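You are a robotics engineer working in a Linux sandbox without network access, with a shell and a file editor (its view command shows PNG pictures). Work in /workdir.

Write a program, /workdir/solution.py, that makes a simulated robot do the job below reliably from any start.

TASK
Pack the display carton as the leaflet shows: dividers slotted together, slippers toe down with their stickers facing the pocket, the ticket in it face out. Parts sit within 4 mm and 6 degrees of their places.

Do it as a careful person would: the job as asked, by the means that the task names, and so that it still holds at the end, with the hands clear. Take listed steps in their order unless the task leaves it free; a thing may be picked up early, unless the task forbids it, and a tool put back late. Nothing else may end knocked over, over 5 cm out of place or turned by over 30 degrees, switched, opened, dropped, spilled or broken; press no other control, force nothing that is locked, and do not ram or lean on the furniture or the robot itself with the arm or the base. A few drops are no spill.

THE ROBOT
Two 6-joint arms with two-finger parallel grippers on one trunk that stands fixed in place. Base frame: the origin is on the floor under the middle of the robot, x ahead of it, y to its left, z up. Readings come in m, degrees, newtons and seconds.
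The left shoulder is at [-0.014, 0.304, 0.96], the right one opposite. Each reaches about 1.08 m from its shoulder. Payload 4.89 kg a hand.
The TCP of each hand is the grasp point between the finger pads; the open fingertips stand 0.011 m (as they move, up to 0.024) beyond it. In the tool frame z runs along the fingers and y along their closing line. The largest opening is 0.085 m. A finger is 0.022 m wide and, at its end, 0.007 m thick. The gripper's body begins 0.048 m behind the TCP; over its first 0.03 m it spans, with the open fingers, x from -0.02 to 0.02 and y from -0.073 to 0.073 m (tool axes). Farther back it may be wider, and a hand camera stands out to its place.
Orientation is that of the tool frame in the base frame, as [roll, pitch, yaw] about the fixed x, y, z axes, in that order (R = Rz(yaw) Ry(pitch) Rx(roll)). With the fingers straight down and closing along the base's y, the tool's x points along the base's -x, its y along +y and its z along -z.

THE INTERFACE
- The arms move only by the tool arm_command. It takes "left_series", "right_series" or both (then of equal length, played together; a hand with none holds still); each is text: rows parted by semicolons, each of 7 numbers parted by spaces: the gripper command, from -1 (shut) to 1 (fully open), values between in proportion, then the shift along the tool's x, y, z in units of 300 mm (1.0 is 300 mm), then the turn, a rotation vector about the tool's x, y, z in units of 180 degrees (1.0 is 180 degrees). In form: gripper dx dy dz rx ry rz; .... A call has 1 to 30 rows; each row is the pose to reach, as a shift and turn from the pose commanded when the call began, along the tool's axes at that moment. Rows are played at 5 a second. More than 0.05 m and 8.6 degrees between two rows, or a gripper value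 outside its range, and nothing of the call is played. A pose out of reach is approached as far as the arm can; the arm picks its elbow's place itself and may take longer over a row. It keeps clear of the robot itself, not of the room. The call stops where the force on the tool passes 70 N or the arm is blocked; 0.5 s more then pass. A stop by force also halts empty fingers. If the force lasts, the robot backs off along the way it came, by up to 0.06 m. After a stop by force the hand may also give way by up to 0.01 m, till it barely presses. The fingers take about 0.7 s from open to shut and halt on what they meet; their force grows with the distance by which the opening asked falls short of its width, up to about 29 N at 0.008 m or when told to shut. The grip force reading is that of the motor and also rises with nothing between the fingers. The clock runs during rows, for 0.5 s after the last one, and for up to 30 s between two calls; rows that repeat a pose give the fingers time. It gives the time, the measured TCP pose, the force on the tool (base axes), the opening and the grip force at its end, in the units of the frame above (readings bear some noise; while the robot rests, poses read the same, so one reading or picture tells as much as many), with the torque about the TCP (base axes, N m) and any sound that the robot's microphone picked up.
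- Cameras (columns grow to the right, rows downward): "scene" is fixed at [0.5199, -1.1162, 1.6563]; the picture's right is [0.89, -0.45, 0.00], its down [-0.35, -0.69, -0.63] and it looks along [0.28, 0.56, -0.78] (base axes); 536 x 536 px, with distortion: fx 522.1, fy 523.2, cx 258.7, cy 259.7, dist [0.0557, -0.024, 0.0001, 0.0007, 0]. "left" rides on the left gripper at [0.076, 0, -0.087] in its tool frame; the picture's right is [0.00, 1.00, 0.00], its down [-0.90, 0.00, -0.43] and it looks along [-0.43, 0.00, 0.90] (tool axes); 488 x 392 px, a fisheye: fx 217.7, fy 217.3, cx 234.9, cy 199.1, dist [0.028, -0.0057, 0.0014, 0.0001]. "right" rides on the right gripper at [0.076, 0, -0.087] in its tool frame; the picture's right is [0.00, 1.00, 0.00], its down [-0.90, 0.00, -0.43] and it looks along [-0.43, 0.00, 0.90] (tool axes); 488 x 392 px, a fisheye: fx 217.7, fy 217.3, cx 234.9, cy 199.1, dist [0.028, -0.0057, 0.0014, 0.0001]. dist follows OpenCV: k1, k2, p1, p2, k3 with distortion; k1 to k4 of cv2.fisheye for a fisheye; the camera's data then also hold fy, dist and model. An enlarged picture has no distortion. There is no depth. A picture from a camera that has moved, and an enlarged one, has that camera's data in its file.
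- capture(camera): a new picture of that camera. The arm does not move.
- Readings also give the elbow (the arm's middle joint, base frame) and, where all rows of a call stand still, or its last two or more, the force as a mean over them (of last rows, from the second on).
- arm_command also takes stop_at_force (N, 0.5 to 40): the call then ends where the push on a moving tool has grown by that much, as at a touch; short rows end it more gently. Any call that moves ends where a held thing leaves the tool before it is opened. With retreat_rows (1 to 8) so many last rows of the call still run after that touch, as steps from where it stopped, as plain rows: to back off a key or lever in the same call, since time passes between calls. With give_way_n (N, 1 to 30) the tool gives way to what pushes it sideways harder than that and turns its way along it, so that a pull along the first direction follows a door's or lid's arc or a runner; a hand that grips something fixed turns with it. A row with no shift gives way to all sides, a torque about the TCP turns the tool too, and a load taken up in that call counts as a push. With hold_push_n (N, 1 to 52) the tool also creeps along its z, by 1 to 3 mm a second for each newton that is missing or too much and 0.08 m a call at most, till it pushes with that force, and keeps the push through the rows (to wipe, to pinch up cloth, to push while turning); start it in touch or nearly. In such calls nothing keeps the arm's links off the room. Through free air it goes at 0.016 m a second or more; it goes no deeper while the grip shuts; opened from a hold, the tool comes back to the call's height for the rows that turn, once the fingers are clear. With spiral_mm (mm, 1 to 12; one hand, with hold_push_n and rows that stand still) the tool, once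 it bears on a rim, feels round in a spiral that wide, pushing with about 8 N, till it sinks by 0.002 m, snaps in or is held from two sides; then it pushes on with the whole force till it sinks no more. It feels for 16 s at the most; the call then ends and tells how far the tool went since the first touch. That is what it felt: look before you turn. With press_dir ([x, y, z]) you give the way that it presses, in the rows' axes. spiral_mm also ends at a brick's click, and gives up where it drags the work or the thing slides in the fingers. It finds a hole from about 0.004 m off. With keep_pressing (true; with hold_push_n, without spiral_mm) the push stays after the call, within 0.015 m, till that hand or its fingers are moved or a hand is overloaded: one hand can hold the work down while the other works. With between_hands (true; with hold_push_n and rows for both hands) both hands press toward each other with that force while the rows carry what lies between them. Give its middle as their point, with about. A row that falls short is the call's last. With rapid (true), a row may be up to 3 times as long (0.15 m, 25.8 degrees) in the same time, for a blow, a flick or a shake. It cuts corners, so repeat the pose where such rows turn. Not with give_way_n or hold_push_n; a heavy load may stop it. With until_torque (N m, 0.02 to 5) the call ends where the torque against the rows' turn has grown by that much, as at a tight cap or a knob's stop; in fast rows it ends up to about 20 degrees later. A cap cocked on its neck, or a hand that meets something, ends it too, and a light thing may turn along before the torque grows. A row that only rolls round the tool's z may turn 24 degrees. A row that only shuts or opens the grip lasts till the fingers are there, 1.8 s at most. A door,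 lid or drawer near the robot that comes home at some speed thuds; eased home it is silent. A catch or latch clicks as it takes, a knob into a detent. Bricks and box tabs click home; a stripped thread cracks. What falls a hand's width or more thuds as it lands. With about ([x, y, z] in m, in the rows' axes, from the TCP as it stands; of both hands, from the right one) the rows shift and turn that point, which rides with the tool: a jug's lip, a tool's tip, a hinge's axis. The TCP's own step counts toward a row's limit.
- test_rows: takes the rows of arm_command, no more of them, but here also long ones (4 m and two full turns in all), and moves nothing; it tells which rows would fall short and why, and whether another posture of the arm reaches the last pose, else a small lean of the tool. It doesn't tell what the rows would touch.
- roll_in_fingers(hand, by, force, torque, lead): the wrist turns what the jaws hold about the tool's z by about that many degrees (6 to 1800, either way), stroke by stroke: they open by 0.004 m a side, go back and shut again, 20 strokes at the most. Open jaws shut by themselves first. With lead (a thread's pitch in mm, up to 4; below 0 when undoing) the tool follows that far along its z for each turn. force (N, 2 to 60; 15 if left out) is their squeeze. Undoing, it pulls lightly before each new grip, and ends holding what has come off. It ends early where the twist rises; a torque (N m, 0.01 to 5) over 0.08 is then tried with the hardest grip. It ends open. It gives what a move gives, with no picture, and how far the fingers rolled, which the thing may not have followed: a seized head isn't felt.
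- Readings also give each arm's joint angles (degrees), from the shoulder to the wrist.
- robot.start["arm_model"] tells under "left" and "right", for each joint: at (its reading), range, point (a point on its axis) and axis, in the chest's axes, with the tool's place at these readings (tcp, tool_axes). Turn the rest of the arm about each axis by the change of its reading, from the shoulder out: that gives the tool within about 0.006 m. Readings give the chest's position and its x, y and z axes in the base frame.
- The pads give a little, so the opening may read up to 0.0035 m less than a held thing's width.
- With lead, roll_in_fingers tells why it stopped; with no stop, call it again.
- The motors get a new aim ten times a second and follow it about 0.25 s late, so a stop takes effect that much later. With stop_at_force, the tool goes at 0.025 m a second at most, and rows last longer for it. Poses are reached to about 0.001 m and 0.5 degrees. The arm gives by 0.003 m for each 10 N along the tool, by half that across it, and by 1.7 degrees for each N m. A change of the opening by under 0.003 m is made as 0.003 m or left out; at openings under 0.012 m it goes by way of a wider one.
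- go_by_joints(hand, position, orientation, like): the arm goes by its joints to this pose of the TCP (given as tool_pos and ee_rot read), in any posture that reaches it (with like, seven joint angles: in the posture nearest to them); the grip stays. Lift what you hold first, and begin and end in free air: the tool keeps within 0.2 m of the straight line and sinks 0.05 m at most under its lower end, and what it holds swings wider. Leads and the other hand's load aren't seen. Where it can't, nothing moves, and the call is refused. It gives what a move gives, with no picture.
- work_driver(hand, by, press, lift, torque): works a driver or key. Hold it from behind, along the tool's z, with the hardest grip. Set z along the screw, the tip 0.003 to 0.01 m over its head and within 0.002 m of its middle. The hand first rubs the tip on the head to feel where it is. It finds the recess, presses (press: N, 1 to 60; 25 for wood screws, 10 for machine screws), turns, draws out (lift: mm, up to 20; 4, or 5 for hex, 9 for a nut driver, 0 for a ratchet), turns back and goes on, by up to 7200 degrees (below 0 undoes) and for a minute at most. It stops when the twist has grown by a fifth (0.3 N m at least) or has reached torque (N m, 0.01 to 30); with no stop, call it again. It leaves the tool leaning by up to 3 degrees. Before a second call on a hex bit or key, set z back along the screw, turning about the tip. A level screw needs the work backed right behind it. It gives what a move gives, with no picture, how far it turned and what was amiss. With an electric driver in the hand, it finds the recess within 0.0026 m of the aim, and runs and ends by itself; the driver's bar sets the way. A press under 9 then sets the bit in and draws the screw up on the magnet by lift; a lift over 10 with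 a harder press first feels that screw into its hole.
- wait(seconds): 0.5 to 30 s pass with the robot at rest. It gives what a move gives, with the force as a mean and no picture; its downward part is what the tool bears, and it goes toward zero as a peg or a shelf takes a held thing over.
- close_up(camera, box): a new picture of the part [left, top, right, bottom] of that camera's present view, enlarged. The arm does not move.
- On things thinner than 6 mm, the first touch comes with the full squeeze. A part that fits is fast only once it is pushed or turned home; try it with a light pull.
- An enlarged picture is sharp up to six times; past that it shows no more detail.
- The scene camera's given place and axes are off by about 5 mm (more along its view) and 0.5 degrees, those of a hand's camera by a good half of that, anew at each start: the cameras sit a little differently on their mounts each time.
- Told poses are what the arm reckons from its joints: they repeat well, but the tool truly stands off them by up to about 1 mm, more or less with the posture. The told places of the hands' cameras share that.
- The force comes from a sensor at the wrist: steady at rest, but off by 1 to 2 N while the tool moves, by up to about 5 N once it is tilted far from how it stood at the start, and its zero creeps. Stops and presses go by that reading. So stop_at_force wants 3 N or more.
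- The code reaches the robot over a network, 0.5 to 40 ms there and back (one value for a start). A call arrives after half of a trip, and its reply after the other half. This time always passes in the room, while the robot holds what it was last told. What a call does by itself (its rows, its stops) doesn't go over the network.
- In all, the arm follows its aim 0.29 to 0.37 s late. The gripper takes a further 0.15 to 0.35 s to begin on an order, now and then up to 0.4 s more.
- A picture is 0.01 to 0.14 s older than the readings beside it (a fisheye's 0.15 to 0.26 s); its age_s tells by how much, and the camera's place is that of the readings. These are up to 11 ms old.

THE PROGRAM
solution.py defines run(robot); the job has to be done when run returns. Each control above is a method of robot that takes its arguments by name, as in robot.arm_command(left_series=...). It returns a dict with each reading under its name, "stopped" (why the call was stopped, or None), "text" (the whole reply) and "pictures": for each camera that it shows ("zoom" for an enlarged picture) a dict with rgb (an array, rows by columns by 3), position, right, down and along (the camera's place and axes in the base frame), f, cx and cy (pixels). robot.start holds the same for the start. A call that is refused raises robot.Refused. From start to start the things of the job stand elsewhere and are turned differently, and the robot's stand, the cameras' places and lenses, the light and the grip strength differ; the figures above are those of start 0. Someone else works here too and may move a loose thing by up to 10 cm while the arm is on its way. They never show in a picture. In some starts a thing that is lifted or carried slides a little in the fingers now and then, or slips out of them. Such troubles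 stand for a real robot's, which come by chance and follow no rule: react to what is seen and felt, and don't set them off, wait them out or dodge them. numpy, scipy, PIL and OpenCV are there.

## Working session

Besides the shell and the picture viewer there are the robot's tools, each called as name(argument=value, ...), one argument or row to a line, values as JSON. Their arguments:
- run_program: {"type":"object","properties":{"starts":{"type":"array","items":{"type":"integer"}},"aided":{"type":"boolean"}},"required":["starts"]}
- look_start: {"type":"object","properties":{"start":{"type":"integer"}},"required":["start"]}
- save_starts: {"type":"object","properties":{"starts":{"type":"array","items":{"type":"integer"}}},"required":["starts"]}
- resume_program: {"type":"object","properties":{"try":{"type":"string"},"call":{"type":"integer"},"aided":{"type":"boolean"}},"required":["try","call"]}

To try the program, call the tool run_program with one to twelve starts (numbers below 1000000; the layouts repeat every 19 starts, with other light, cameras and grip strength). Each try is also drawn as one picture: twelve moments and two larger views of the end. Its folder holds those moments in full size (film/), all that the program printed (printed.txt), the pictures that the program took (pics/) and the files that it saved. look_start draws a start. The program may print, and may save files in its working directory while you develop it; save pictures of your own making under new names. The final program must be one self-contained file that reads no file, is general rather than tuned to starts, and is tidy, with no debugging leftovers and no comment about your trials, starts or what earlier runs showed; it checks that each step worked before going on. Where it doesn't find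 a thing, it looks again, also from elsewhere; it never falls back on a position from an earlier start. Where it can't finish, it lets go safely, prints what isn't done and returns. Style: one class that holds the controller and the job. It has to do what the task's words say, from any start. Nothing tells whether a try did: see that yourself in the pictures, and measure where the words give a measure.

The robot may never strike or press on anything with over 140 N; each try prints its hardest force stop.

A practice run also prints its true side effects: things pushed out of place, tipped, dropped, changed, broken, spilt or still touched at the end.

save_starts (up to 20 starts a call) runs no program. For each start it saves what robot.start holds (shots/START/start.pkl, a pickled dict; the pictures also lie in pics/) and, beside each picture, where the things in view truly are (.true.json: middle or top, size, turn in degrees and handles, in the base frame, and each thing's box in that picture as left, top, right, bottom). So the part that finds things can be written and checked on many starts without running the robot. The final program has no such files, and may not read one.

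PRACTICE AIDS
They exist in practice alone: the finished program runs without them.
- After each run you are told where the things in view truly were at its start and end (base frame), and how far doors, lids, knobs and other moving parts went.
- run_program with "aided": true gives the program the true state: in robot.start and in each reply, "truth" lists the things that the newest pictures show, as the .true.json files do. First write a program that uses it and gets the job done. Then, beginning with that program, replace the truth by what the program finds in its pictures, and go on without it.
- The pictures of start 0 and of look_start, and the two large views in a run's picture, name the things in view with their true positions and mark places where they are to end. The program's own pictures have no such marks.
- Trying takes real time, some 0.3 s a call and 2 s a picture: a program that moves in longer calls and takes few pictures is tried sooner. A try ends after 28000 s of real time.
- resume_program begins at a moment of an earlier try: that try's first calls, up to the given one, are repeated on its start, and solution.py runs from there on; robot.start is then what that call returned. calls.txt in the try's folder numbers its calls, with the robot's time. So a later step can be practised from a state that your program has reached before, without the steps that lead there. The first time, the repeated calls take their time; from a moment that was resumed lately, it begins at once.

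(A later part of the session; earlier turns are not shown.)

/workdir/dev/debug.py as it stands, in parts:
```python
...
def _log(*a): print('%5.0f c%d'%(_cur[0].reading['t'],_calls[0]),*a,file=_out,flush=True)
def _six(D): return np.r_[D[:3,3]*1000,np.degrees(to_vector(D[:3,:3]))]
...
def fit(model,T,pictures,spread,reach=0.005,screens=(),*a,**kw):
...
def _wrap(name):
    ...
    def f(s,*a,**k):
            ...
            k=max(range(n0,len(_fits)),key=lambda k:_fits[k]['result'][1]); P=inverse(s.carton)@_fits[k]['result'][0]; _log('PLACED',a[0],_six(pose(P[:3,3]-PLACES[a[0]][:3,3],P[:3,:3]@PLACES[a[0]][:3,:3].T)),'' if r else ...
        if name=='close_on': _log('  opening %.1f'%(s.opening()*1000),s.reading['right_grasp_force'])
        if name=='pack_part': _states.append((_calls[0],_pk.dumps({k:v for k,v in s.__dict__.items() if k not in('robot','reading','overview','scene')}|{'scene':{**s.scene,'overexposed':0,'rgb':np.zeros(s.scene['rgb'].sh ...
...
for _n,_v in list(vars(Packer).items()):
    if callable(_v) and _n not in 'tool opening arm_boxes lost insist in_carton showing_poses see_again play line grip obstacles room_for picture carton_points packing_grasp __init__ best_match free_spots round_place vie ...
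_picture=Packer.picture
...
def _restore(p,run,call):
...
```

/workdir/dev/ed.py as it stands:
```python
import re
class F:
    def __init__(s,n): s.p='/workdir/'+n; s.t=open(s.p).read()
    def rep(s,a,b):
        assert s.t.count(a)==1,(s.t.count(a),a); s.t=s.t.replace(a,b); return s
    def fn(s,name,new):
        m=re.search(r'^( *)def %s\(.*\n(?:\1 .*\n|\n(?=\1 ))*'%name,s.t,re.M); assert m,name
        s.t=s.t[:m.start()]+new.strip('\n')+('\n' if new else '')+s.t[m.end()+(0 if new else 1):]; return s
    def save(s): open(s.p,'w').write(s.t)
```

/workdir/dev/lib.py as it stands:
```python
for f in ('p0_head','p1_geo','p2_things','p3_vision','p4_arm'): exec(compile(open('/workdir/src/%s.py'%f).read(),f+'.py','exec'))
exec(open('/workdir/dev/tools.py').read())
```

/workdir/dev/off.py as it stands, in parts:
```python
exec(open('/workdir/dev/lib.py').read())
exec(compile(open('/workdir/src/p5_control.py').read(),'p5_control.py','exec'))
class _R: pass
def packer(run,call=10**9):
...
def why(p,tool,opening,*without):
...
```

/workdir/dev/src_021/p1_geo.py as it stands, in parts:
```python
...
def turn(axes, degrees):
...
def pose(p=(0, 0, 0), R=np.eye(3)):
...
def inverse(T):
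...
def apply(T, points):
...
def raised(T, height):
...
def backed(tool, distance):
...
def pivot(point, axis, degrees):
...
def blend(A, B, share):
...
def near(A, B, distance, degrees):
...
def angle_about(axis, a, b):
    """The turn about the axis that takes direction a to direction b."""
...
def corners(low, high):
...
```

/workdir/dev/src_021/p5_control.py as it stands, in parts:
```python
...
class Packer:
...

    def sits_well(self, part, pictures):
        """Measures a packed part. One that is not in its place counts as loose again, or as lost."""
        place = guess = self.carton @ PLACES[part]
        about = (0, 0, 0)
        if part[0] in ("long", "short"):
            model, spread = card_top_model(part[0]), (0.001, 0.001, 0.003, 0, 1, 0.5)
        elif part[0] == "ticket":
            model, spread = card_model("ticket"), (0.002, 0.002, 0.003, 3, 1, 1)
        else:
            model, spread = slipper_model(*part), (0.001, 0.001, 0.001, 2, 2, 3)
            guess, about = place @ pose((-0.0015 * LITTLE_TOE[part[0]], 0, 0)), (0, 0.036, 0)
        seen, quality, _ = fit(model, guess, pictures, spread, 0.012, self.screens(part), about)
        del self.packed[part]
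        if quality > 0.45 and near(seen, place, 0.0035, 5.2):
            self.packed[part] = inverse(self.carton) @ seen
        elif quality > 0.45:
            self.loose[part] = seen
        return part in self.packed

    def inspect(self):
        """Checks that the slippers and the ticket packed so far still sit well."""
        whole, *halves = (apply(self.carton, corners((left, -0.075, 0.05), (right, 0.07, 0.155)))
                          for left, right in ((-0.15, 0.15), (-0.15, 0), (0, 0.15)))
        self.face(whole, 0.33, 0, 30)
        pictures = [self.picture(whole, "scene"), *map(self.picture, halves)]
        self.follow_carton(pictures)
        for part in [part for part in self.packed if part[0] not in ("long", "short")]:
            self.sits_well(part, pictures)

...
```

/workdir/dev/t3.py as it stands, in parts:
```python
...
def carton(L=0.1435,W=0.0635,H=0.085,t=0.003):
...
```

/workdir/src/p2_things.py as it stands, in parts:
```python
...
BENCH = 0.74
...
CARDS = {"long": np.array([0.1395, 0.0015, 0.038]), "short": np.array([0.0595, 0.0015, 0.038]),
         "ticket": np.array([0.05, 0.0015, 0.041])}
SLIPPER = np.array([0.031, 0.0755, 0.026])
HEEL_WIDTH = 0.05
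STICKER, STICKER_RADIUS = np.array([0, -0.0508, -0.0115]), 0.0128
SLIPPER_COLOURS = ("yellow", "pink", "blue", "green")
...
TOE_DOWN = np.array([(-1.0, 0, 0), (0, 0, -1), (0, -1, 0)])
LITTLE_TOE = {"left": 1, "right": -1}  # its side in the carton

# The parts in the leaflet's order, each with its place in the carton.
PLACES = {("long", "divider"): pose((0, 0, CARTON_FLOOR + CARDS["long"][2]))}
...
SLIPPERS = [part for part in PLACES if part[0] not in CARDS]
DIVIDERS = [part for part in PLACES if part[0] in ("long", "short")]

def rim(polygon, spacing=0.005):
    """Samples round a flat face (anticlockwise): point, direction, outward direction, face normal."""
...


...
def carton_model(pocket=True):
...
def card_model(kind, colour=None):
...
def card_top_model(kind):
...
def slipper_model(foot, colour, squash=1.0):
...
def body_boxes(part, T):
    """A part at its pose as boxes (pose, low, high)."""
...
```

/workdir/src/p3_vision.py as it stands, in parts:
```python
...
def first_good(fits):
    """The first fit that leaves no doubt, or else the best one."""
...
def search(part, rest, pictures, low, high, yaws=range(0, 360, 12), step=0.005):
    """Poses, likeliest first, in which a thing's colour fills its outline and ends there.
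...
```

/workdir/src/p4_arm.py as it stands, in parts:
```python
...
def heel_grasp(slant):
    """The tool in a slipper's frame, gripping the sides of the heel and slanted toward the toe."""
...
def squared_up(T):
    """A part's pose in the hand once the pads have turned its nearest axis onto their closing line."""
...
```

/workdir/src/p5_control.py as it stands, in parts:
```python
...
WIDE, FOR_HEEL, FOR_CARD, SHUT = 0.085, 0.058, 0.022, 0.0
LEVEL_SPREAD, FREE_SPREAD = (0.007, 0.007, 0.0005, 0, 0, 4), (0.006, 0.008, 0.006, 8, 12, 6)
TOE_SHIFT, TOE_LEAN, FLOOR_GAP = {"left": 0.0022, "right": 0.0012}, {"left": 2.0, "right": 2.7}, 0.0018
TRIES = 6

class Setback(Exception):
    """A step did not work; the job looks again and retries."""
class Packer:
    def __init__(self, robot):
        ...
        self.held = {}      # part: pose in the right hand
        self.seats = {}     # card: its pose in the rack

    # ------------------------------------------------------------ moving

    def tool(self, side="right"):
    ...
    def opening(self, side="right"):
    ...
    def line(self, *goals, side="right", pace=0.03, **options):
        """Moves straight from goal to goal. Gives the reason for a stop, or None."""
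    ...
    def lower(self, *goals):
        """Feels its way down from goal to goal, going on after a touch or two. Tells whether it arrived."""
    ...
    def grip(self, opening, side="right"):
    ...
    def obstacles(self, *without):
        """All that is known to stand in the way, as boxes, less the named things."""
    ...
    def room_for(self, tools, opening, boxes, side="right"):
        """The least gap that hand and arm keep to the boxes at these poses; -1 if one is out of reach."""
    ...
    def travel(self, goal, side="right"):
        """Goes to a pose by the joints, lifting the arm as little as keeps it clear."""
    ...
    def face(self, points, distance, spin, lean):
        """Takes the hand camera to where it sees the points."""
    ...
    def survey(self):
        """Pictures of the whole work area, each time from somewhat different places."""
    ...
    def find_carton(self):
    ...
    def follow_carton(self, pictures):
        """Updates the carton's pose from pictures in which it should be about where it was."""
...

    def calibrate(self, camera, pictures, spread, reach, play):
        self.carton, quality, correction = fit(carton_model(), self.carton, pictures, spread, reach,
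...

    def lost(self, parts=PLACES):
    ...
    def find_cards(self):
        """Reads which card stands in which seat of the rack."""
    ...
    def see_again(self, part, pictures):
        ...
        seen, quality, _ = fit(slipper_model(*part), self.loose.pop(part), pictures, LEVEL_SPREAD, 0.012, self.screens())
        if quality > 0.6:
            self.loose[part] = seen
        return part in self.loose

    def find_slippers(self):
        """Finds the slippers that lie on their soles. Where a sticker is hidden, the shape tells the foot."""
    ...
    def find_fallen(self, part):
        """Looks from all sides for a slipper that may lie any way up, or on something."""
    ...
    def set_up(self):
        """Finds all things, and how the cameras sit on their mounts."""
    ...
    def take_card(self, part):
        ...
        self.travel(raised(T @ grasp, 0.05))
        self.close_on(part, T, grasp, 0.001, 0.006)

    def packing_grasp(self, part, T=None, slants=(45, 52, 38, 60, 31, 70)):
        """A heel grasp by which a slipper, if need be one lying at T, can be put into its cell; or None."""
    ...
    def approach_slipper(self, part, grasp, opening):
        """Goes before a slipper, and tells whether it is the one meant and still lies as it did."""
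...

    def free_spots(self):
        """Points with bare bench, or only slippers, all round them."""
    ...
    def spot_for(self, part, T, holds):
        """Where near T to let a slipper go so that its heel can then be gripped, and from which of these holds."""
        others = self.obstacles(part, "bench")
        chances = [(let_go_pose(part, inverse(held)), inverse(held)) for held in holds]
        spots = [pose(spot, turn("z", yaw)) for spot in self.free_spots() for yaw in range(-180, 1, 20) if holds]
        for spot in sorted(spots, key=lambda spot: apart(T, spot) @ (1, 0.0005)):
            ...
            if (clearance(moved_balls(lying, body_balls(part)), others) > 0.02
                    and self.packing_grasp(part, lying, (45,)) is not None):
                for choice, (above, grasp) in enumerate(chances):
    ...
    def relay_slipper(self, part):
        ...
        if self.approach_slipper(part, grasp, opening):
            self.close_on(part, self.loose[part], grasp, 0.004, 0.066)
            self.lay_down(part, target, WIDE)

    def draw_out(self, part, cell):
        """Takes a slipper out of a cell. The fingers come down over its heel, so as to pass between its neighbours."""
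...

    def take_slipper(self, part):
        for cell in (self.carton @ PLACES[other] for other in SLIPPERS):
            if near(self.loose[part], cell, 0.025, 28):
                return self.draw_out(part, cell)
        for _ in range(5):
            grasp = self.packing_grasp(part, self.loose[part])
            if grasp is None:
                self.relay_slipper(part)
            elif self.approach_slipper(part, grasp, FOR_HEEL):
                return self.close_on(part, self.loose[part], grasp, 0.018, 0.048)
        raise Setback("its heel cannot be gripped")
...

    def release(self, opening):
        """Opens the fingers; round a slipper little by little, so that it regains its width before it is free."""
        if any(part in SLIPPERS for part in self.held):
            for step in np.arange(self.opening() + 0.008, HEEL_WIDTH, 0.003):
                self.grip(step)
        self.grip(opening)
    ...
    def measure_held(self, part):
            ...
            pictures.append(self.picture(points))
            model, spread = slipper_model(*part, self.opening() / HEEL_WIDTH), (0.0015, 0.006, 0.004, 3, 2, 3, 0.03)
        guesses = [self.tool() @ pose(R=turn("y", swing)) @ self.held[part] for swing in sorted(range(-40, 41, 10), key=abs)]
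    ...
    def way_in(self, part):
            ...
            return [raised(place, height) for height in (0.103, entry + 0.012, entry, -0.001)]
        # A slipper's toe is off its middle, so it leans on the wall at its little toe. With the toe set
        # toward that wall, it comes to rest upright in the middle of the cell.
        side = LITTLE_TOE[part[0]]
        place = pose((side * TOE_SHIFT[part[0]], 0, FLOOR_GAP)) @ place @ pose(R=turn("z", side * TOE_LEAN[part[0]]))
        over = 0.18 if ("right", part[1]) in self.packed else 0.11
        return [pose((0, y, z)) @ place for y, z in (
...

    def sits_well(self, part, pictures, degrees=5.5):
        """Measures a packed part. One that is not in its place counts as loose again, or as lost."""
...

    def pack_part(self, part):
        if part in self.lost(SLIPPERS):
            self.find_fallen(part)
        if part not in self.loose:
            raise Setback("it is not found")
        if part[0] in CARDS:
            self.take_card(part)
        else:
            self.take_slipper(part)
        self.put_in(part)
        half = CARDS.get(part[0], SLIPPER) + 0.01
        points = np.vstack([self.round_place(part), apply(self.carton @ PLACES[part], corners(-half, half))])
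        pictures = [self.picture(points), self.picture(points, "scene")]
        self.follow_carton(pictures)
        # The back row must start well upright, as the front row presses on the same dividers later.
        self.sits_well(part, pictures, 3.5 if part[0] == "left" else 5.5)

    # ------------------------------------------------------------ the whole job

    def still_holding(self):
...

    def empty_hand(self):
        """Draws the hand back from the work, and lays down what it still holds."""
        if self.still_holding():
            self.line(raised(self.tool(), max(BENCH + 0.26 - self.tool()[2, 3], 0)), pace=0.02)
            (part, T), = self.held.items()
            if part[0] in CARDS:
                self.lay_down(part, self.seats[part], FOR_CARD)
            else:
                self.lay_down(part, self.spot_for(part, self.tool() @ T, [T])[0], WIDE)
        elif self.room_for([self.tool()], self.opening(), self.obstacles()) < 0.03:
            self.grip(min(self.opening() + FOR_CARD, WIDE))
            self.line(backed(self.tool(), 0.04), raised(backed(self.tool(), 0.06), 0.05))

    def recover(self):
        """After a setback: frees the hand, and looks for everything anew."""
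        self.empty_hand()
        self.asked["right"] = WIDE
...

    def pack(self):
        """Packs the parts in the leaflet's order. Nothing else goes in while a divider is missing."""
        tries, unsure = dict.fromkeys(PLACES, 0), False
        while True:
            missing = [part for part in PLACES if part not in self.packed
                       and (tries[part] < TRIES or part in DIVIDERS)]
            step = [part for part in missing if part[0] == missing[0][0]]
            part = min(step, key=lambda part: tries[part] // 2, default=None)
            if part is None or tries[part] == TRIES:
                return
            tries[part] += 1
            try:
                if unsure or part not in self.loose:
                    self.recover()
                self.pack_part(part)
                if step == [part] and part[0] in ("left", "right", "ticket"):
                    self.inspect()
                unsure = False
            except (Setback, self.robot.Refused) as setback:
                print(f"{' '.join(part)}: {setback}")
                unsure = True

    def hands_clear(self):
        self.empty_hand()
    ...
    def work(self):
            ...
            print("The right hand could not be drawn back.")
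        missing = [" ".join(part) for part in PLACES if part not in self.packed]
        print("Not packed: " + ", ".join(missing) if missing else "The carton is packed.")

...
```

```bash
cd /workdir && grep -v " fit " runs/026_start13/out.txt | grep -vE "sits_well|PLACED" | awk '{split($2,a,"c"); if (a[2]>=485) print}' | head -24 | cut -c1-150; cat > dev/t.py <<'E'
exec(open('/workdir/dev/off.py').read())
p=packer('026_start13'); print(list(p.packed),list(p.loose)); print(len(p.free_spots()))
part=('left','green')
for sl in (45,52,60,70):
    G=heel_grasp(sl); T=p.carton@raised(PLACES[part],0.18)
    print(sl,[why(p,t,0.03,part) for t in (p.carton@PLACES[part]@G,)],why(p,p.carton@PLACES[part]@G,0.058,part))
    try: print(p.spot_for(part,T,[inverse(G)])[0][:3,3])
    except Exception as e: print(e)
E
time python dev/t.py
```

```text
  984 c485 spot_for ('left', 'green')
  984 c485 SETBACK in spot_for ('left', 'green') there is no way to grip it
  984 c485 recover
  984 c485 empty_hand
  991 c487 spot_for ('left', 'green')
  991 c487 SETBACK in spot_for ('left', 'green') there is no way to grip it
  991 c487 recover
  991 c487 empty_hand
  998 c489 spot_for ('left', 'green')
  998 c489 SETBACK in spot_for ('left', 'green') there is no way to grip it
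  998 c489 recover
  998 c489 empty_hand
 1006 c491 spot_for ('left', 'green')
 1006 c491 SETBACK in spot_for ('left', 'green') there is no way to grip it
 1006 c491 recover
 1006 c491 empty_hand
 1013 c493 spot_for ('left', 'green')
 1013 c493 SETBACK in spot_for ('left', 'green') there is no way to grip it
 1013 c493 hands_clear
 1013 c493 empty_hand
 1021 c495 spot_for ('left', 'green')
 1021 c495 SETBACK in spot_for ('left', 'green') there is no way to grip it
 1021 c495 hands_clear
 1021 c495 empty_hand
[('long', 'divider'), ('short', 'divider 1'), ('short', 'divider 2'), ('short', 'divider 3'), ('left', 'green'), ('left', 'blue'), ('left', 'pink'), ('left', 'yellow'), ('right', 'yellow'), ('right', 'pink'), ('right', 'blue'), ('right', 'green')] [('ticket', 'card')]
119
45 ["('right', 'green') b13 -1.5"] ('right', 'blue') b6 -3.6
there is no way to grip it
52 ["('right', 'green') b13 3.0"] ('right', 'blue') b5 1.1
there is no way to grip it
60 ["('right', 'green') b13 7.8"] ('left', 'blue') b4 0.9
there is no way to grip it
70 ["('left', 'blue') b4 9.3"] ('left', 'blue') b4 -2.5
there is no way to grip it
real	0m18.167s
user	0m18.122s
sys	0m0.145s
```

```bash
cd /workdir && cp -r src dev/src_026 && cd dev && cat > e.py <<'E'
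from ed import F
f=F('src/p2_things.py')
f.rep('''HEEL_WIDTH = 0.05
''','''HEEL_WIDTH, WIDEST = 0.05, np.array([0, 0.036, 0])
''')
f.rep('''LITTLE_TOE = {"left": 1, "right": -1}  # its side in the carton
''','''LITTLE_TOE = {"left": 1, "right": -1}  # its side in the carton
WALL_GAP = 0.0023
''')
f.rep('''def rim(polygon''','''def leaning(part, degrees):
    """A slipper in its cell, touching the wall at its little toe and leaning away from it."""
    side = LITTLE_TOE[part[0]]
    return pose((side * WALL_GAP, 0, 0)) @ PLACES[part] @ pivot(WIDEST, (0, 0, side), degrees)


def rim(polygon''')
f.save()
f=F('src/p5_control.py')
f.rep('''TOE_SHIFT, TOE_LEAN, FLOOR_GAP = {"left": 0.0022, "right": 0.0012}, {"left": 2.0, "right": 2.7}, 0.0018''',
'''SET_LEAN, REST_LEAN, FLOOR_GAP, STEP = 6.0, 2.8, 0.0023, 0.003''')
f.rep('''np.arange(self.opening() + 0.008, HEEL_WIDTH, 0.003)''','''np.arange(self.opening() + 0.008, HEEL_WIDTH, STEP) if STEP else ()''')
f.rep('''        # A slipper's toe is off its middle, so it leans on the wall at its little toe. With the toe set
        # toward that wall, it comes to rest upright in the middle of the cell.
        side = LITTLE_TOE[part[0]]
        place = pose((side * TOE_SHIFT[part[0]], 0, FLOOR_GAP)) @ place @ pose(R=turn("z", side * TOE_LEAN[part[0]]))
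''','''        place = raised(leaning(part, SET_LEAN), FLOOR_GAP)
''')
f.fn('put_in','''
    def let_go_in_place(self, part):
        """Lets go of a part and draws back.

        A slipper's toe is off its middle, so by itself it would slump toward its little toe. It has been
        set down leaning the other way, and one finger now pushes it nearly upright."""
        hold = squared_up(self.held[part])
        self.release({"long": FOR_CARD, "short": FOR_CARD, "ticket": 0.015}.get(part[0], FOR_HEEL))
        self.packed[part] = PLACES[part]
        if part in SLIPPERS:
            upright = self.carton @ leaning(part, REST_LEAN)
            grasp = inverse(pose((0, -hold[1, 3], 0)) @ hold)
            push = upright @ pose((LITTLE_TOE[part[0]] * (HEEL_WIDTH - self.opening()) / 2, 0, 0)) @ grasp
            self.line(push, push, upright @ grasp, pace=0.0015)
        self.line(backed(self.tool(), 0.04), raised(backed(self.tool(), 0.06), 0.05))

    def put_in(self, part):
        """Lowers the held part into its place and lets go."""
        station, *way = self.way_in(part)
        for _ in range(3):
            self.line_up(part, station)
            # A squeezed slipper sits more askew between the pads than it will once they open.
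            hold = blend(self.held[part], squared_up(self.held[part]), 0.5 * (part in SLIPPERS))
            tools = [self.carton @ T @ inverse(hold) for T in way]
            if self.room_for(tools, self.opening(), self.obstacles()) < -0.002:
                raise Setback("it has shifted too far in the fingers")
            if self.line(*tools[:2]):
                raise Setback("it was lost over the carton")
            if self.lower(*tools[2:]):
                return self.let_go_in_place(part)
            if not self.still_holding() or self.line(tools[0]):
                break
        raise Setback("it did not go all the way in")
''')
f.save()
E
python e.py && cat > j.py <<'E'
def job(p):
    global SET_LEAN,REST_LEAN,STEP
    p.set_up()
    pars=[(6,.003),(6,0),(8,.003),(8,0)]
    k0=int(abs(p.robot.start['right_tool_pos'][0])*1e4)
    for k,part in enumerate(PLACES):
        SET_LEAN,STEP=pars[(k+k0+k//4)%4]
        _log('PAR',SET_LEAN,STEP)
        try: p.pack_part(part)
        except Setback as e: p.recover()
        if part in p.loose and p.in_carton(p.loose[part]): p.packed[part]=inverse(p.carton)@p.loose.pop(part)
    p.inspect()
E
cat > par.py <<'E'
import re,sys,glob,numpy as np
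A={}
for d in sorted(glob.glob('/workdir/runs/%s*/out.txt'%sys.argv[1])):
    S={};P={}
    for l in open(d):
        m=re.search(r"PAR (.*)",l)
        if m: par=m[1]
        m=re.search(r"PLACED \('(left|right)', '(\w+)'\) \[(.*)\]",l)
        if m:
            k=m[1][0].upper()+m[2][0]; P.setdefault(k,par); v=np.array(m[3].split(),float); s=1 if m[1]=='left' else -1; S.setdefault(k,[]).append('%.1f/%.1f/%.0f'%(s*v[0],-s*v[4],v[5]))
    for k in S: A.setdefault(P[k],[]).append(d.split('/')[-2].split('start')[1]+k+' '+'>'.join(S[k][:1]+S[k][-1:]))
for k in sorted(A): print(k,' | '.join(A[k]))
E
cd .. && ./build.sh dev/debug.py dev/j.py
```

```text
1461 solution.py
```

run_program(
  starts=[13,18],
  aided=true,
)

```text
start 13: the program ran to its end; ended at 599 s after 314 calls; force stops 0; side effects: none; picture: runs/027_start13/film.png
truly, at the start (base frame, m): display carton middle [0.878, -0.404, 0.782], turned -103.0 degrees; long divider middle [0.738, -0.42, 0.786], turned -90.0 degrees; size ticket middle [0.648, -0.497, 0.789], turned -90.0 degrees; short divider middle [0.693, -0.343, 0.786], turned -90.0 degrees; short divider middle [0.693, -0.497, 0.786], turned -90.0 degrees; short divider middle [0.648, -0.343, 0.786], turned -90.0 degrees; left yellow toddler slipper middle [1.053, -0.093, 0.766], turned 102.0 degrees; right yellow toddler slipper middle [0.697, -0.628, 0.766], turned -87.0 degrees; left pink toddler slipper middle [0.69, -0.738, 0.766], turned -84.0 degrees; right pink toddler slipper middle [0.901, -0.191, 0.766], turned -91.0 degrees; left blue toddler slipper middle [0.886, -0.628, 0.766], turned -99.0 degrees; right blue toddler slipper middle [0.726, -0.187, 0.766], turned -86.0 degrees; left green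 toddler slipper middle [0.766, -0.101, 0.766], turned 92.0 degrees; right green toddler slipper middle [0.92, -0.762, 0.766], turned -68.0 degrees; hinge pin middle [0.679, 0.16, 0.757], turned -90.0 degrees; cartridge fuse middle [0.675, 0.234, 0.759], turned -90.0 degrees
truly, at the end (base frame, m): display carton middle [0.881, -0.406, 0.782], turned -103.0 degrees; long divider middle [0.885, -0.406, 0.782], turned -103.0 degrees; size ticket middle [0.821, -0.39, 0.801], turned -103.0 degrees; short divider middle [0.885, -0.406, 0.782], turned -13.0 degrees; short divider middle [0.901, -0.34, 0.782], turned -13.0 degrees; short divider middle [0.87, -0.474, 0.782], turned -14.0 degrees; left yellow toddler slipper middle [0.937, -0.314, 0.82], turned 77.0 degrees; right yellow toddler slipper middle [0.88, -0.298, 0.82], turned 76.0 degrees; left pink toddler slipper middle [0.922, -0.375, 0.82], turned 78.0 degrees; right pink toddler slipper middle [0.986, -0.15, 0.766], turned -88.0 degrees; left blue toddler slipper middle [0.904, -0.447, 0.82], turned 77.0 degrees; right blue toddler slipper middle [0.848, -0.432, 0.82], turned 77.0 degrees; left green toddler slipper middle [0.889, -0.516, 0.82], turned 77.0 degrees; right green toddler slipper middle [0.832, -0.501, 0.82], turned 77.0 degrees; leaflet middle [1.103, -0.416, 0.873], turned -87.0 degrees; insulating bar middle [0.74, 0.49, 0.765], turned -90.0 degrees

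start 18: the program ran to its end; ended at 581 s after 296 calls; force stops 0; side effects: none; picture: runs/027_start18/film.png
truly, at the start (base frame, m): display carton middle [0.895, -0.44, 0.782], turned -91.0 degrees; long divider middle [0.738, -0.47, 0.786], turned -90.0 degrees; size ticket middle [0.648, -0.547, 0.789], turned -90.0 degrees; short divider middle [0.693, -0.393, 0.786], turned -90.0 degrees; short divider middle [0.693, -0.547, 0.786], turned -90.0 degrees; short divider middle [0.648, -0.393, 0.786], turned -90.0 degrees; left yellow toddler slipper middle [0.962, -0.091, 0.766], turned 74.0 degrees; right yellow toddler slipper middle [0.723, -0.695, 0.766], turned -93.0 degrees; left pink toddler slipper middle [0.634, -0.832, 0.766], turned -130.0 degrees; right pink toddler slipper middle [0.884, -0.215, 0.766], turned -107.0 degrees; left blue toddler slipper middle [0.952, -0.73, 0.766], turned -114.0 degrees; right blue toddler slipper middle [0.708, -0.26, 0.766], turned -81.0 degrees; left green toddler slipper middle [0.704, -0.114, 0.766], turned 15.0 degrees; right green toddler slipper middle [0.801, -0.825, 0.766], turned 178.0 degrees; hinge pin middle [0.679, 0.11, 0.757], turned -90.0 degrees; cartridge fuse middle [0.675, 0.184, 0.759], turned -90.0 degrees
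truly, at the end (base frame, m): display carton middle [0.895, -0.439, 0.782], turned -91.0 degrees; long divider middle [0.899, -0.439, 0.782], turned -91.0 degrees; size ticket middle [0.833, -0.438, 0.801], turned -91.0 degrees; short divider middle [0.9, -0.439, 0.782], turned -1.0 degrees; short divider middle [0.901, -0.37, 0.782], turned -1.0 degrees; short divider middle [0.898, -0.508, 0.782], turned -1.0 degrees; left yellow toddler slipper middle [0.929, -0.331, 0.82], turned 88.0 degrees; right yellow toddler slipper middle [0.871, -0.336, 0.82], turned 90.0 degrees; left pink toddler slipper middle [0.927, -0.399, 0.82], turned 89.0 degrees; right pink toddler slipper middle [0.87, -0.405, 0.82], turned 90.0 degrees; left blue toddler slipper middle [0.925, -0.468, 0.82], turned 90.0 degrees; right blue toddler slipper middle [0.868, -0.474, 0.82], turned 95.0 degrees; left green toddler slipper middle [0.925, -0.544, 0.82], turned 91.0 degrees; right green toddler slipper middle [0.867, -0.542, 0.82], turned 89.0 degrees; leaflet middle [1.105, -0.398, 0.873], turned -85.0 degrees; insulating bar middle [0.74, 0.44, 0.765], turned -90.0 degrees
```

```bash
cd /workdir && python dev/par.py 027; python dev/sum.py 027 -p | cut -c1-220
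```

```text
6 0 13Lp 0.3/3.8/-0>-4.9/7.5/1 | 18Ly 0.3/4.1/-0>-5.1/8.8/0 | 18Rb -1.3/5.0/4>-1.1/4.3/4
6 0.003 13Lb 0.4/4.0/-0>0.4/3.2/-0 | 13Ry -0.1/4.2/1>-0.6/2.6/-1 | 18Lp 0.2/4.3/-1>-6.1/9.4/1 | 18Rp 0.2/5.4/3>-0.2/5.1/1
8 0 13Lg 0.8/2.5/2>2.1/0.3/0 | 13Rg -0.2/4.7/1>-0.3/6.0/1 | 18Lb -0.8/6.0/0>-5.5/9.2/1 | 18Ry -0.0/4.0/2>-0.3/3.5/1
8 0.003 13Ly 0.6/3.7/-0>0.6/2.7/-0 | 13Rb -0.3/5.2/2>0.8/4.0/1 | 18Lg 0.0/3.9/1>0.6/2.9/1 | 18Rg 0.3/4.7/-0>-0.9/4.5/1
== 027_start13 599 c314 PLACED ('ticket', 'card') [-0.8
   c127 Lb [ 0.4 -1. 0.7 0.8 -4. -0.3] q 0.98 fit 189
   c145 Lp [ 0.3 -0.3 0.5 -0.1 -3.8 -0.2] q 0.97 fit 194
   c180 Ly [ 0.6 -0. 0.7 -0. -3.7 -0.3] q 0.98 fit 200
   c208 close_on Rp the fingers did not get hold of it
   c258 Rb [ 0.3 -1.3 1.5 0.9 5.2 1.9] q 0.84 fit 246
   c314 Lp [-4.9 -0.5 0.6 -0.4 -7.5 0.7] q 0.93 fit 263
   c314 Rb [-0.8 -3.9 3.2 -1.4 4. 0.6] q 0.80 fit 274
   c314 Rg [ 0.3 -3.8 2.9 -1.5 6. 0.7] q 0.80 fit 280
   placed Ld 0.3/0 Sd 0.5/0 Sd 0.4/0 Sd 0.9/0 Lg 2.1/1 Lb 0.7/3 Lp 5.0/8 Ly 0.8/3 Ry 3.3/3 Rb 5.1/4 Rg 4.8/6 Tc 1.4/1
   true Lg 2.2 Lb 1.5 Lp 4.8 Ly 1.6 Ry 1.7 Rp 253.4 Rb 1.7 Rg 1.2
== 027_start18 581 c296 PLACED ('ticket', 'card') [ 0.3
   c102 Lg [ 0. -1. 0.3 -0.1 -3.9 0.9] q 0.96 fit 183
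   c131 Lb [-0.8 -1.9 0.5 0.7 -6. 0. ] q 0.88 fit 190
   c155 Lp [ 0.2 -1. 0.1 0. -4.3 -1.1] q 0.93 fit 195
   c182 Ly [ 0.3 -0.8 -0.1 -0.1 -4.1 -0.4] q 0.97 fit 201
   c224 Rp [-0.2 -0.9 0.9 0.2 5.4 2.6] q 0.79 fit 220
   c254 Rb [ 1.3 -1.5 0.5 -0.3 5. 3.8] q 0.78 fit 239
   c296 Lb [-5.5 -1.4 -0.4 0.1 -9.2 1. ] q 0.86 fit 264
   c296 Lp [-6.1 -1.1 -0.2 -0.3 -9.4 0.6] q 0.92 fit 266
   placed Ld 0.5/0 Sd 0.5/0 Sd 0.2/0 Sd 0.7/0 Lg 0.9/3 Lb 5.7/9 Lp 6.2/9 Ly 5.3/9 Ry 1.2/4 Rp 1.1/5 Rb 1.7/6 Rg 1.2/5 Tc 1.7/0
   true Lg 1.2 Lb 6.8 Lp 6.7 Ly 5.8 Ry 2.7 Rp 2.0 Rb 2.0 Rg 0.9
calibrate median 0.83 0.71@18:28 0.79@13:29 0.88@13:49 0.99@18:49
measure_held median 0.69 0.14@13:243 0.16@18:235 0.20@13:241 0.26@18:233 0.28@18:211
follow_carton median 0.91 0.76@13:255 0.77@18:236 0.79@13:257 0.79@18:217 0.80@18:218
sits_well median 0.79 0.18@18:265 0.20@18:286 0.21@18:263 0.22@18:273 0.22@18:287
see_again median 0.97 0.70@13:195 0.84@13:221 0.90@18:197 0.91@13:220 0.91@18:196
first placements 15 mean [ 0.  -1.   0.6  0.2 -4.4 -0.8] sd [0.5 0.5 0.4 0.4 0.8 1.3] x [-1.3 -0.6 -0.2  0.2  0.3  0.5  0.8]
```

```bash
cd /workdir && python dev/ms.py 0.55 3 027.13:f274 && cat dev/bias.py
```

```text
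exec(open('/workdir/dev/lib.py').read())
rows=[]
for run in sorted(sum([glob.glob('/workdir/runs/%s*/log.pkl'%a) for a in sys.argv[1:]],[])):
    D=load(run); carton=None; seen={}
    for k,f in enumerate(D['fits']):
        if f['name']=='follow_carton': carton=f['result'][0]
        if f['name']=='sits_well' and f['model'][0]['colour'] in SLIPPER_COLOURS and f['result'][1]>0.6:
            P=inverse(carton)@f['result'][0]; part=('left' if P[1,3]>0 else 'right',f['model'][0]['colour'])
            tr=[D['pics'][i]['truth'] for i,_ in f['pics']]; tr=max(tr,key=len)
            t=[t for t in tr if t['name'].startswith(' '.join(part))]; c=[t for t in tr if 'carton' in t['name']]
            if not t or not c: continue
            s=LITTLE_TOE[part[0]]
            true=(np.subtract(t[0]['centre'],c[0]['centre'])@carton[:3,0]-PLACES[part][0,3])*1000*s
            seen.setdefault(part[0],[]).append(((P[0,3]-PLACES[part][0,3])*1000*s,true,s*np.degrees(to_vector(P[:3,:3]@TOE_DOWN.T))[1],abs(PLACES[part][0,3]*s-0.1035)<.01,len(f['pics'])))
    if len(seen)<2: continue
    L,R=np.array(seen['left']),np.array(seen['right']); rows+=[L,R]
    d=[np.mean(a[:,1]-a[:,0]) for a in (L,R)]
    print(run.split('/')[-2],len(L),len(R),'true-meas L,R',np.round(d,2),'sym %.2f'%np.mean(d),'sd',[np.std(a[:,1]-a[:,0]).round(2) for a in (L,R)],'w meas',[np.mean((a[:,0]-0.66*a[:,2])[(a[:,2]>-5)&(a[:,3]==0)]).round(2) for a in (L,R)])
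A=np.vstack(rows); A=A[A[:,2]>-5.5]
for e in (0,1):
    B=A[A[:,3]==e]; print('end',e,len(B),'meas vs lean',np.polyfit(B[:,2],B[:,0],1),'true vs lean',np.polyfit(B[:,2],B[:,1],1),np.std(B[:,1]-np.polyval(np.polyfit(B[:,2],B[:,1],1),B[:,2])))
```

View /workdir/dev/a.png

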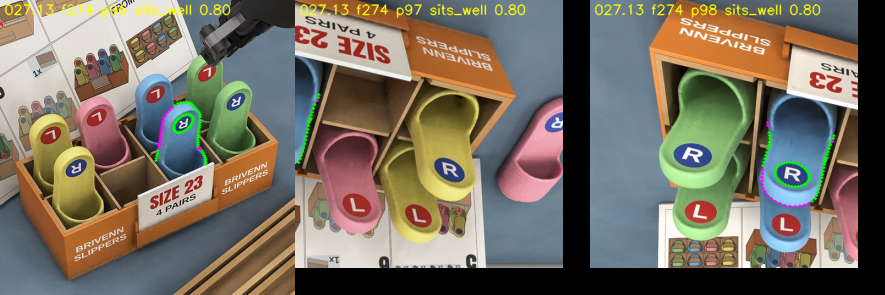

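```bash
cd /workdir && python dev/ms.py 0.8 2 026.17:f379
```

```text
(no output)
```

View /workdir/dev/a.png

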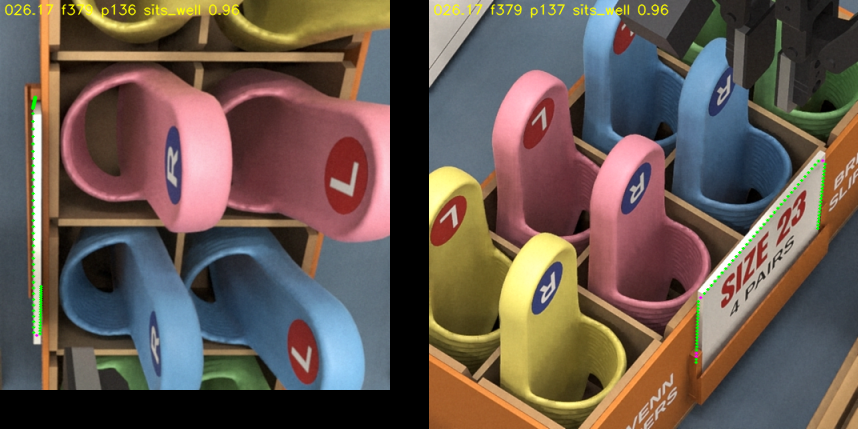

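```bash
cd /workdir/dev && cat > e.py <<'E'
from ed import F
f=F('src/p2_things.py')
f.rep('''HEEL_WIDTH, WIDEST = 0.05,''','''HEEL_WIDTH, WIDEST = 0.047,''')
f.save()
f=F('src/p5_control.py')
f.rep('''SET_LEAN, REST_LEAN, FLOOR_GAP, STEP = 6.0, 2.8, 0.0023, 0.003''','''SET_LEAN, REST_LEAN, FLOOR_GAP = 6.0, 2.2, 0.0023''')
f.fn('release','''
    def release(self, opening):
        self.grip(opening)
        self.held.clear()
''')
f.rep('slipper_model(*part, self.opening() / HEEL_WIDTH)','slipper_model(*part, self.opening() / 0.05)')
f.fn('close_on','''
    def close_on(self, part, T, grasp, widths, lift, slack=0.004):
        """Moves in on a part at T, shuts the fingers, checks that they hold something of its width and lifts it."""
        if self.line(T @ grasp, stop_at_force=8) and not near(self.tool(), T @ grasp, slack, 3):
            raise Setback("the fingers met something on their way in")
        self.grip(SHUT)
        del self.loose[part]
        if not widths[0] < self.opening() < widths[1]:
            raise Setback("the fingers did not get hold of it")
        self.held[part] = squared_up(inverse(self.tool()) @ T)
        if self.line(raised(self.tool(), lift), pace=0.02):
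            raise Setback("it did not come up")
''')
f.rep('self.close_on(part, T, grasp, 0.001, 0.006)','self.close_on(part, T, grasp, CARD_HELD, 0.105)')
f.rep('''            self.close_on(part, self.loose[part], grasp, 0.004, 0.066)
''','''            self.lift_slipper(part, grasp, SLIPPER_HELD)
''')
f.rep('''LEVEL_SPREAD, FREE''','''CARD_HELD, HEEL_HELD, SLIPPER_HELD = (0.001, 0.006), (0.018, 0.048), (0.004, 0.066)
LEVEL_SPREAD, FREE''')
f.rep('''    def free_spots(self):''','''    def lift_slipper(self, part, grasp, widths):
        T = self.loose[part]
        self.close_on(part, T, grasp, widths, BENCH + 0.25 - T[2, 3] if self.in_carton(T) else 0.04)

    def free_spots(self):''')
f.rep('''self.packing_grasp(part, lying, (45,)) is not None):''','''self.packing_grasp(part, lying, slants) is not None):''')
f.rep('''        others = self.obstacles(part, "bench")
''','''        others = self.obstacles(part, "bench")
        slants = [slant for slant in SLANTS if self.packing_grasp(part, None, [slant]) is not None][:1]
''')
f.rep('slants=(45, 52, 38, 60, 31, 70)','slants=SLANTS')
f.rep('TRIES = 6','SLANTS = (45, 52, 38, 60, 31, 70)\nTRIES = 6')
f.fn('draw_out','')
f.fn('take_slipper','''
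    def take_slipper(self, part):
        for _ in range(5):
            grasp = self.packing_grasp(part, self.loose[part])
            if grasp is None:
                self.relay_slipper(part)
            elif self.approach_slipper(part, grasp, FOR_HEEL):
                return self.lift_slipper(part, grasp, HEEL_HELD)
        raise Setback("its heel cannot be gripped")
''')
f.rep('''    def sits_well(self''','''    def set_straight(self, part):
        """Grips a slipper that stands askew in its cell, and sets it down anew.

        The fingers come down over its heel and draw it to the middle, so as to pass between its neighbours."""
        T, place, grasp = self.loose[part], self.carton @ PLACES[part], self.packing_grasp(part)
        if grasp is None:
            raise Setback("its heel cannot be gripped")
        grasp = pose((0, -0.016, 0)) @ grasp
        crosswise = place @ pose(R=turn("z", 90))
        upright = crosswise @ squared_up(inverse(crosswise) @ T)
        upright = upright @ pose((-apply(inverse(place), upright[:3, 3])[0], 0, 0))
        aside = upright @ pose((0.7 * apply(inverse(upright) @ T, (0, -0.063, 0))[0], 0, 0))
        self.asked["right"] = HEEL_WIDTH + 0.007
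        self.travel(raised(aside @ grasp, 0.06))
        if self.line(raised(aside @ grasp, 0.022), raised(upright @ grasp, 0.016), pace=0.005):
            raise Setback("the fingers met something on their way in")
        self.close_on(part, upright, grasp, HEEL_HELD, 0.006, slack=0.012)
        self.line(self.carton @ self.way_in(part)[-1] @ inverse(self.held[part]), pace=0.005)
        self.let_go_in_place(part)

    def sits_well(self''')
f.fn('sits_well','''
    def sits_well(self, part, pictures):
        """Measures a part at its place. It then counts as packed, as loose or as lost."""
        place, guesses, about = self.carton @ PLACES[part], [np.eye(4)], (0, 0, 0)
        if part in DIVIDERS:
            model, spread = card_top_model(part[0]), (0.001, 0.001, 0.003, 0, 1, 0.5)
        elif part in SLIPPERS:
            model, spread, about = slipper_model(*part), (0.001, 0, 0.001, 2, 2, 3), WIDEST
            guesses = [pivot((0, 0.003, -SLIPPER[2]), (1, 0, 0), slump) @ inverse(PLACES[part]) @ leaning(part, lean)
                       for slump in (0, 9, 18) for lean in (1, 9)]
        else:
            model, spread = card_model("ticket", "light"), (0.002, 0.001, 0.003, 2, 1, 1)
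        screens = self.screens(part)
        seen, quality, _ = first_good(fit(model, place @ T, pictures, spread, 0.012, screens, about) for T in guesses)
        self.packed.pop(part, None)
        self.loose.pop(part, None)
        # The front row will push the dividers against the back row, which must not be near to tipping then.
        shaky = (part[0] == "left" and not any(foot == "right" for foot, _ in self.packed)
                 and angle_about(place[:3, 2], place[:3, 1], seen[:3, 1]) > 3.4)
        if quality > 0.5 and near(seen, place, 0.0035, 5.5) and not shaky:
            self.packed[part] = inverse(self.carton) @ seen
        elif quality > 0.5:
            self.loose[part] = seen
        return part in self.packed

    def askew(self, part):
        return part in self.loose and near(self.loose[part], self.carton @ PLACES[part], 0.025, 28)
''')
f.fn('inspect','''
    def inspect(self, *sought):
        """Checks that the slippers and the ticket packed so far still sit well, and whether the sought parts do."""
        whole, *halves = (apply(self.carton, corners((left, -0.075, 0.05), (right, 0.07, 0.155)))
                          for left, right in ((-0.15, 0.15), (-0.15, 0), (0, 0.15)))
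        self.face(whole, 0.33, 0, 30)
        pictures = [self.picture(whole, "scene"), *map(self.picture, halves)]
        self.follow_carton(pictures)
        for part in PLACES:
            if part in sought or part in self.packed and part not in DIVIDERS:
                self.sits_well(part, pictures)
''')
f.fn('pack_part','''
    def pack_part(self, part):
        if part not in self.loose:
            raise Setback("it is not found")
        if part[0] in CARDS:
            self.take_card(part)
            self.put_in(part)
        elif self.askew(part):
            self.set_straight(part)
        else:
            self.take_slipper(part)
            self.put_in(part)
        half = CARDS.get(part[0], SLIPPER) + 0.01
        points = np.vstack([self.round_place(part), apply(self.carton @ PLACES[part], corners(-half, half))])
        pictures = [self.picture(points), self.picture(points, "scene")]
        self.follow_carton(pictures)
        if not self.sits_well(part, pictures):
            self.inspect(part)
''')
f.fn('empty_hand','''
    def empty_hand(self):
        """Draws the hand back from the work, and lays down what it still holds."""
        if self.still_holding():
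            (part, T), = self.held.items()
            height = 0.31 if self.in_carton(self.tool() @ T) else 0.2
            self.line(raised(self.tool(), max(BENCH + height - self.tool()[2, 3], 0)), pace=0.02)
            self.spot_carton()
            if part[0] in CARDS:
                self.lay_down(part, self.seats[part], FOR_CARD)
            else:
                self.lay_down(part, self.spot_for(part, self.tool() @ T, [T])[0], WIDE)
        elif self.room_for([self.tool()], self.opening(), self.obstacles()) < 0.03:
            self.grip(min(self.opening() + FOR_CARD, max(self.opening(), FOR_HEEL)))
            self.line(backed(self.tool(), 0.04), raised(backed(self.tool(), 0.06), 0.05))
''')
f.rep('''    def calibrate(self''','''    def spot_carton(self):
        """Follows the carton by the scene camera alone, also where it has been moved."""
        picture = self.picture(apply(self.carton, corners((-0.26, -0.18, 0), (0.26, 0.18, 0.1))), "scene")
        model, middle = carton_model(), self.carton[:2, 3]
        guesses = search(model[0], self.carton, [picture], middle - 0.12, middle + 0.12, range(-40, 41, 8))
        fits = (fit(model, T, [picture], LEVEL_SPREAD, 0.014,
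                    [box for part in self.packed for box in body_boxes(part, T @ PLACES[part])])
                for T in (self.carton, *guesses))
        T, quality, _ = first_good(fits)
        if quality > 0.6:
            self.carton = T

    def calibrate(self''')
f.fn('recover','''
    def recover(self, part):
        """After a setback with a part: frees the hand, and looks for everything anew."""
        sought = [other for other in PLACES if self.askew(other)]
        self.empty_hand()
        self.asked["right"] = WIDE
        self.survey()
        try:
            self.follow_carton(self.overview)
        except Setback:
            self.find_carton()
        self.loose = {other: T for other, T in self.loose.items() if other in SLIPPERS and other not in sought}
        self.inspect(*sought, *self.lost([part]))
        if any(other[0] in CARDS for other in self.lost()):
            self.find_cards()
        self.find_slippers()
        if part in self.lost(SLIPPERS):
            self.find_fallen(part)
''')
f.fn('pack','''
    def pack(self):
        """Packs the parts in the leaflet's order. Nothing else goes in while a divider is missing."""
        tries, unsure = dict.fromkeys(PLACES, 0), False
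        while True:
            missing = [part for part in PLACES if part not in self.packed
                       and (tries[part] < TRIES or part in DIVIDERS)]
            step = [part for part in missing if part[0] == missing[0][0]]
            part = min(step, key=lambda part: tries[part] // 2, default=None)
            if part is None or tries[part] == TRIES:
                return
            tries[part] += 1
            try:
                if unsure or part not in self.loose:
                    self.recover(unsure or part)
                unsure = None
                if part not in self.packed:
                    self.pack_part(part)
                if step == [part] and part not in DIVIDERS:
                    self.inspect()
            except (Setback, self.robot.Refused) as setback:
                self.troubles[part], unsure = setback, unsure or part
''')
f.rep('''        self.seats = {}     # card: its pose in the rack
''','''        self.seats = {}     # card: its pose in the rack
        self.troubles = {}  # part: its last setback
''')
f.rep('''        missing = [" ".join(part) for part in PLACES if part not in self.packed]
''','''        missing = [f"{' '.join(part)} ({self.troubles.get(part, 'not in its place')})"
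                   for part in PLACES if part not in self.packed]
''')
f.rep('''            if quality > 0.6:
                self.loose[part] = T

    def set_up''','''            twins = [self.carton @ place for place in self.packed.values()] + list(self.loose.values())
            if quality > 0.6 and not any(near(T, twin, 0.025, 30) for twin in twins):
                self.loose[part] = T

    def set_up''')
f.save()
E
python e.py && sed -i "s/'tool opening arm_boxes/'askew tool opening arm_boxes/" debug.py && python - <<'E'
from ed import F
f=F('dev/debug.py')
f.rep("""        if name=='close_on': _log('  opening %.1f'%(s.opening()*1000),s.reading['right_grasp_force'])""","""        if name=='close_on': _log('  opening %.1f'%(s.opening()*1000),s.reading['right_grasp_force'],_six(a[2]@s.held[a[0]]))""")
f.save()
E
cat > j.py <<'E'
def job(p):
    _restore(p,'027_start18',296)
    p.inspect()
    p.pack()
    p.hands_clear()
E
cd .. && ./build.sh dev/debug.py dev/j.py; tail -3 runs/027_start18/calls.txt
```

```text
1488 solution.py
294 581.2 s close_up
295 581.2 s close_up
296 581.2 s close_up
```

resume_program(
  try="027_start18",
  call=293,
  aided=true,
)

```text
start 18: the program ran to its end; ended at 1164 s after 336 calls; force stops 0; side effects: none; picture: runs/028_start18/film.png
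truly, at the start (base frame, m): display carton middle [0.895, -0.44, 0.782], turned -91.0 degrees; long divider middle [0.738, -0.47, 0.786], turned -90.0 degrees; size ticket middle [0.648, -0.547, 0.789], turned -90.0 degrees; short divider middle [0.693, -0.393, 0.786], turned -90.0 degrees; short divider middle [0.693, -0.547, 0.786], turned -90.0 degrees; short divider middle [0.648, -0.393, 0.786], turned -90.0 degrees; left yellow toddler slipper middle [0.962, -0.091, 0.766], turned 74.0 degrees; right yellow toddler slipper middle [0.723, -0.695, 0.766], turned -93.0 degrees; left pink toddler slipper middle [0.634, -0.832, 0.766], turned -130.0 degrees; right pink toddler slipper middle [0.884, -0.215, 0.766], turned -107.0 degrees; left blue toddler slipper middle [0.952, -0.73, 0.766], turned -114.0 degrees; right blue toddler slipper middle [0.708, -0.26, 0.766], turned -81.0 degrees; left green toddler slipper middle [0.704, -0.114, 0.766], turned 15.0 degrees; right green toddler slipper middle [0.801, -0.825, 0.766], turned 178.0 degrees; hinge pin middle [0.679, 0.11, 0.757], turned -90.0 degrees; cartridge fuse middle [0.675, 0.184, 0.759], turned -90.0 degrees
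truly, at the end (base frame, m): display carton middle [0.897, -0.44, 0.782], turned -91.0 degrees; long divider middle [0.901, -0.44, 0.782], turned -91.0 degrees; size ticket middle [0.834, -0.439, 0.801], turned -91.0 degrees; short divider middle [0.901, -0.44, 0.782], turned -1.0 degrees; short divider middle [0.902, -0.37, 0.782], turned -1.0 degrees; short divider middle [0.899, -0.51, 0.782], turned -1.0 degrees; left yellow toddler slipper middle [0.931, -0.332, 0.82], turned 90.0 degrees; right yellow toddler slipper middle [0.872, -0.335, 0.82], turned 89.0 degrees; left pink toddler slipper middle [0.929, -0.409, 0.819], turned 89.0 degrees; right pink toddler slipper middle [0.874, -0.404, 0.82], turned 89.0 degrees; left blue toddler slipper middle [0.927, -0.476, 0.82], turned 89.0 degrees; right blue toddler slipper middle [0.873, -0.469, 0.82], turned 90.0 degrees; left green toddler slipper middle [0.927, -0.546, 0.82], turned 91.0 degrees; right green toddler slipper middle [0.869, -0.548, 0.82], turned 88.0 degrees; leaflet middle [1.105, -0.398, 0.873], turned -85.0 degrees; insulating bar middle [0.74, 0.44, 0.765], turned -90.0 degrees
EXC ^^^^^^^^^^^^^^^^^^^^^^^^^^^^^^^^^^^^^^^^^^^^^^
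_pickle.PicklingError: Can't pickle <class '<run_path>.Setback'>: import of module '<run_path>' failed
```

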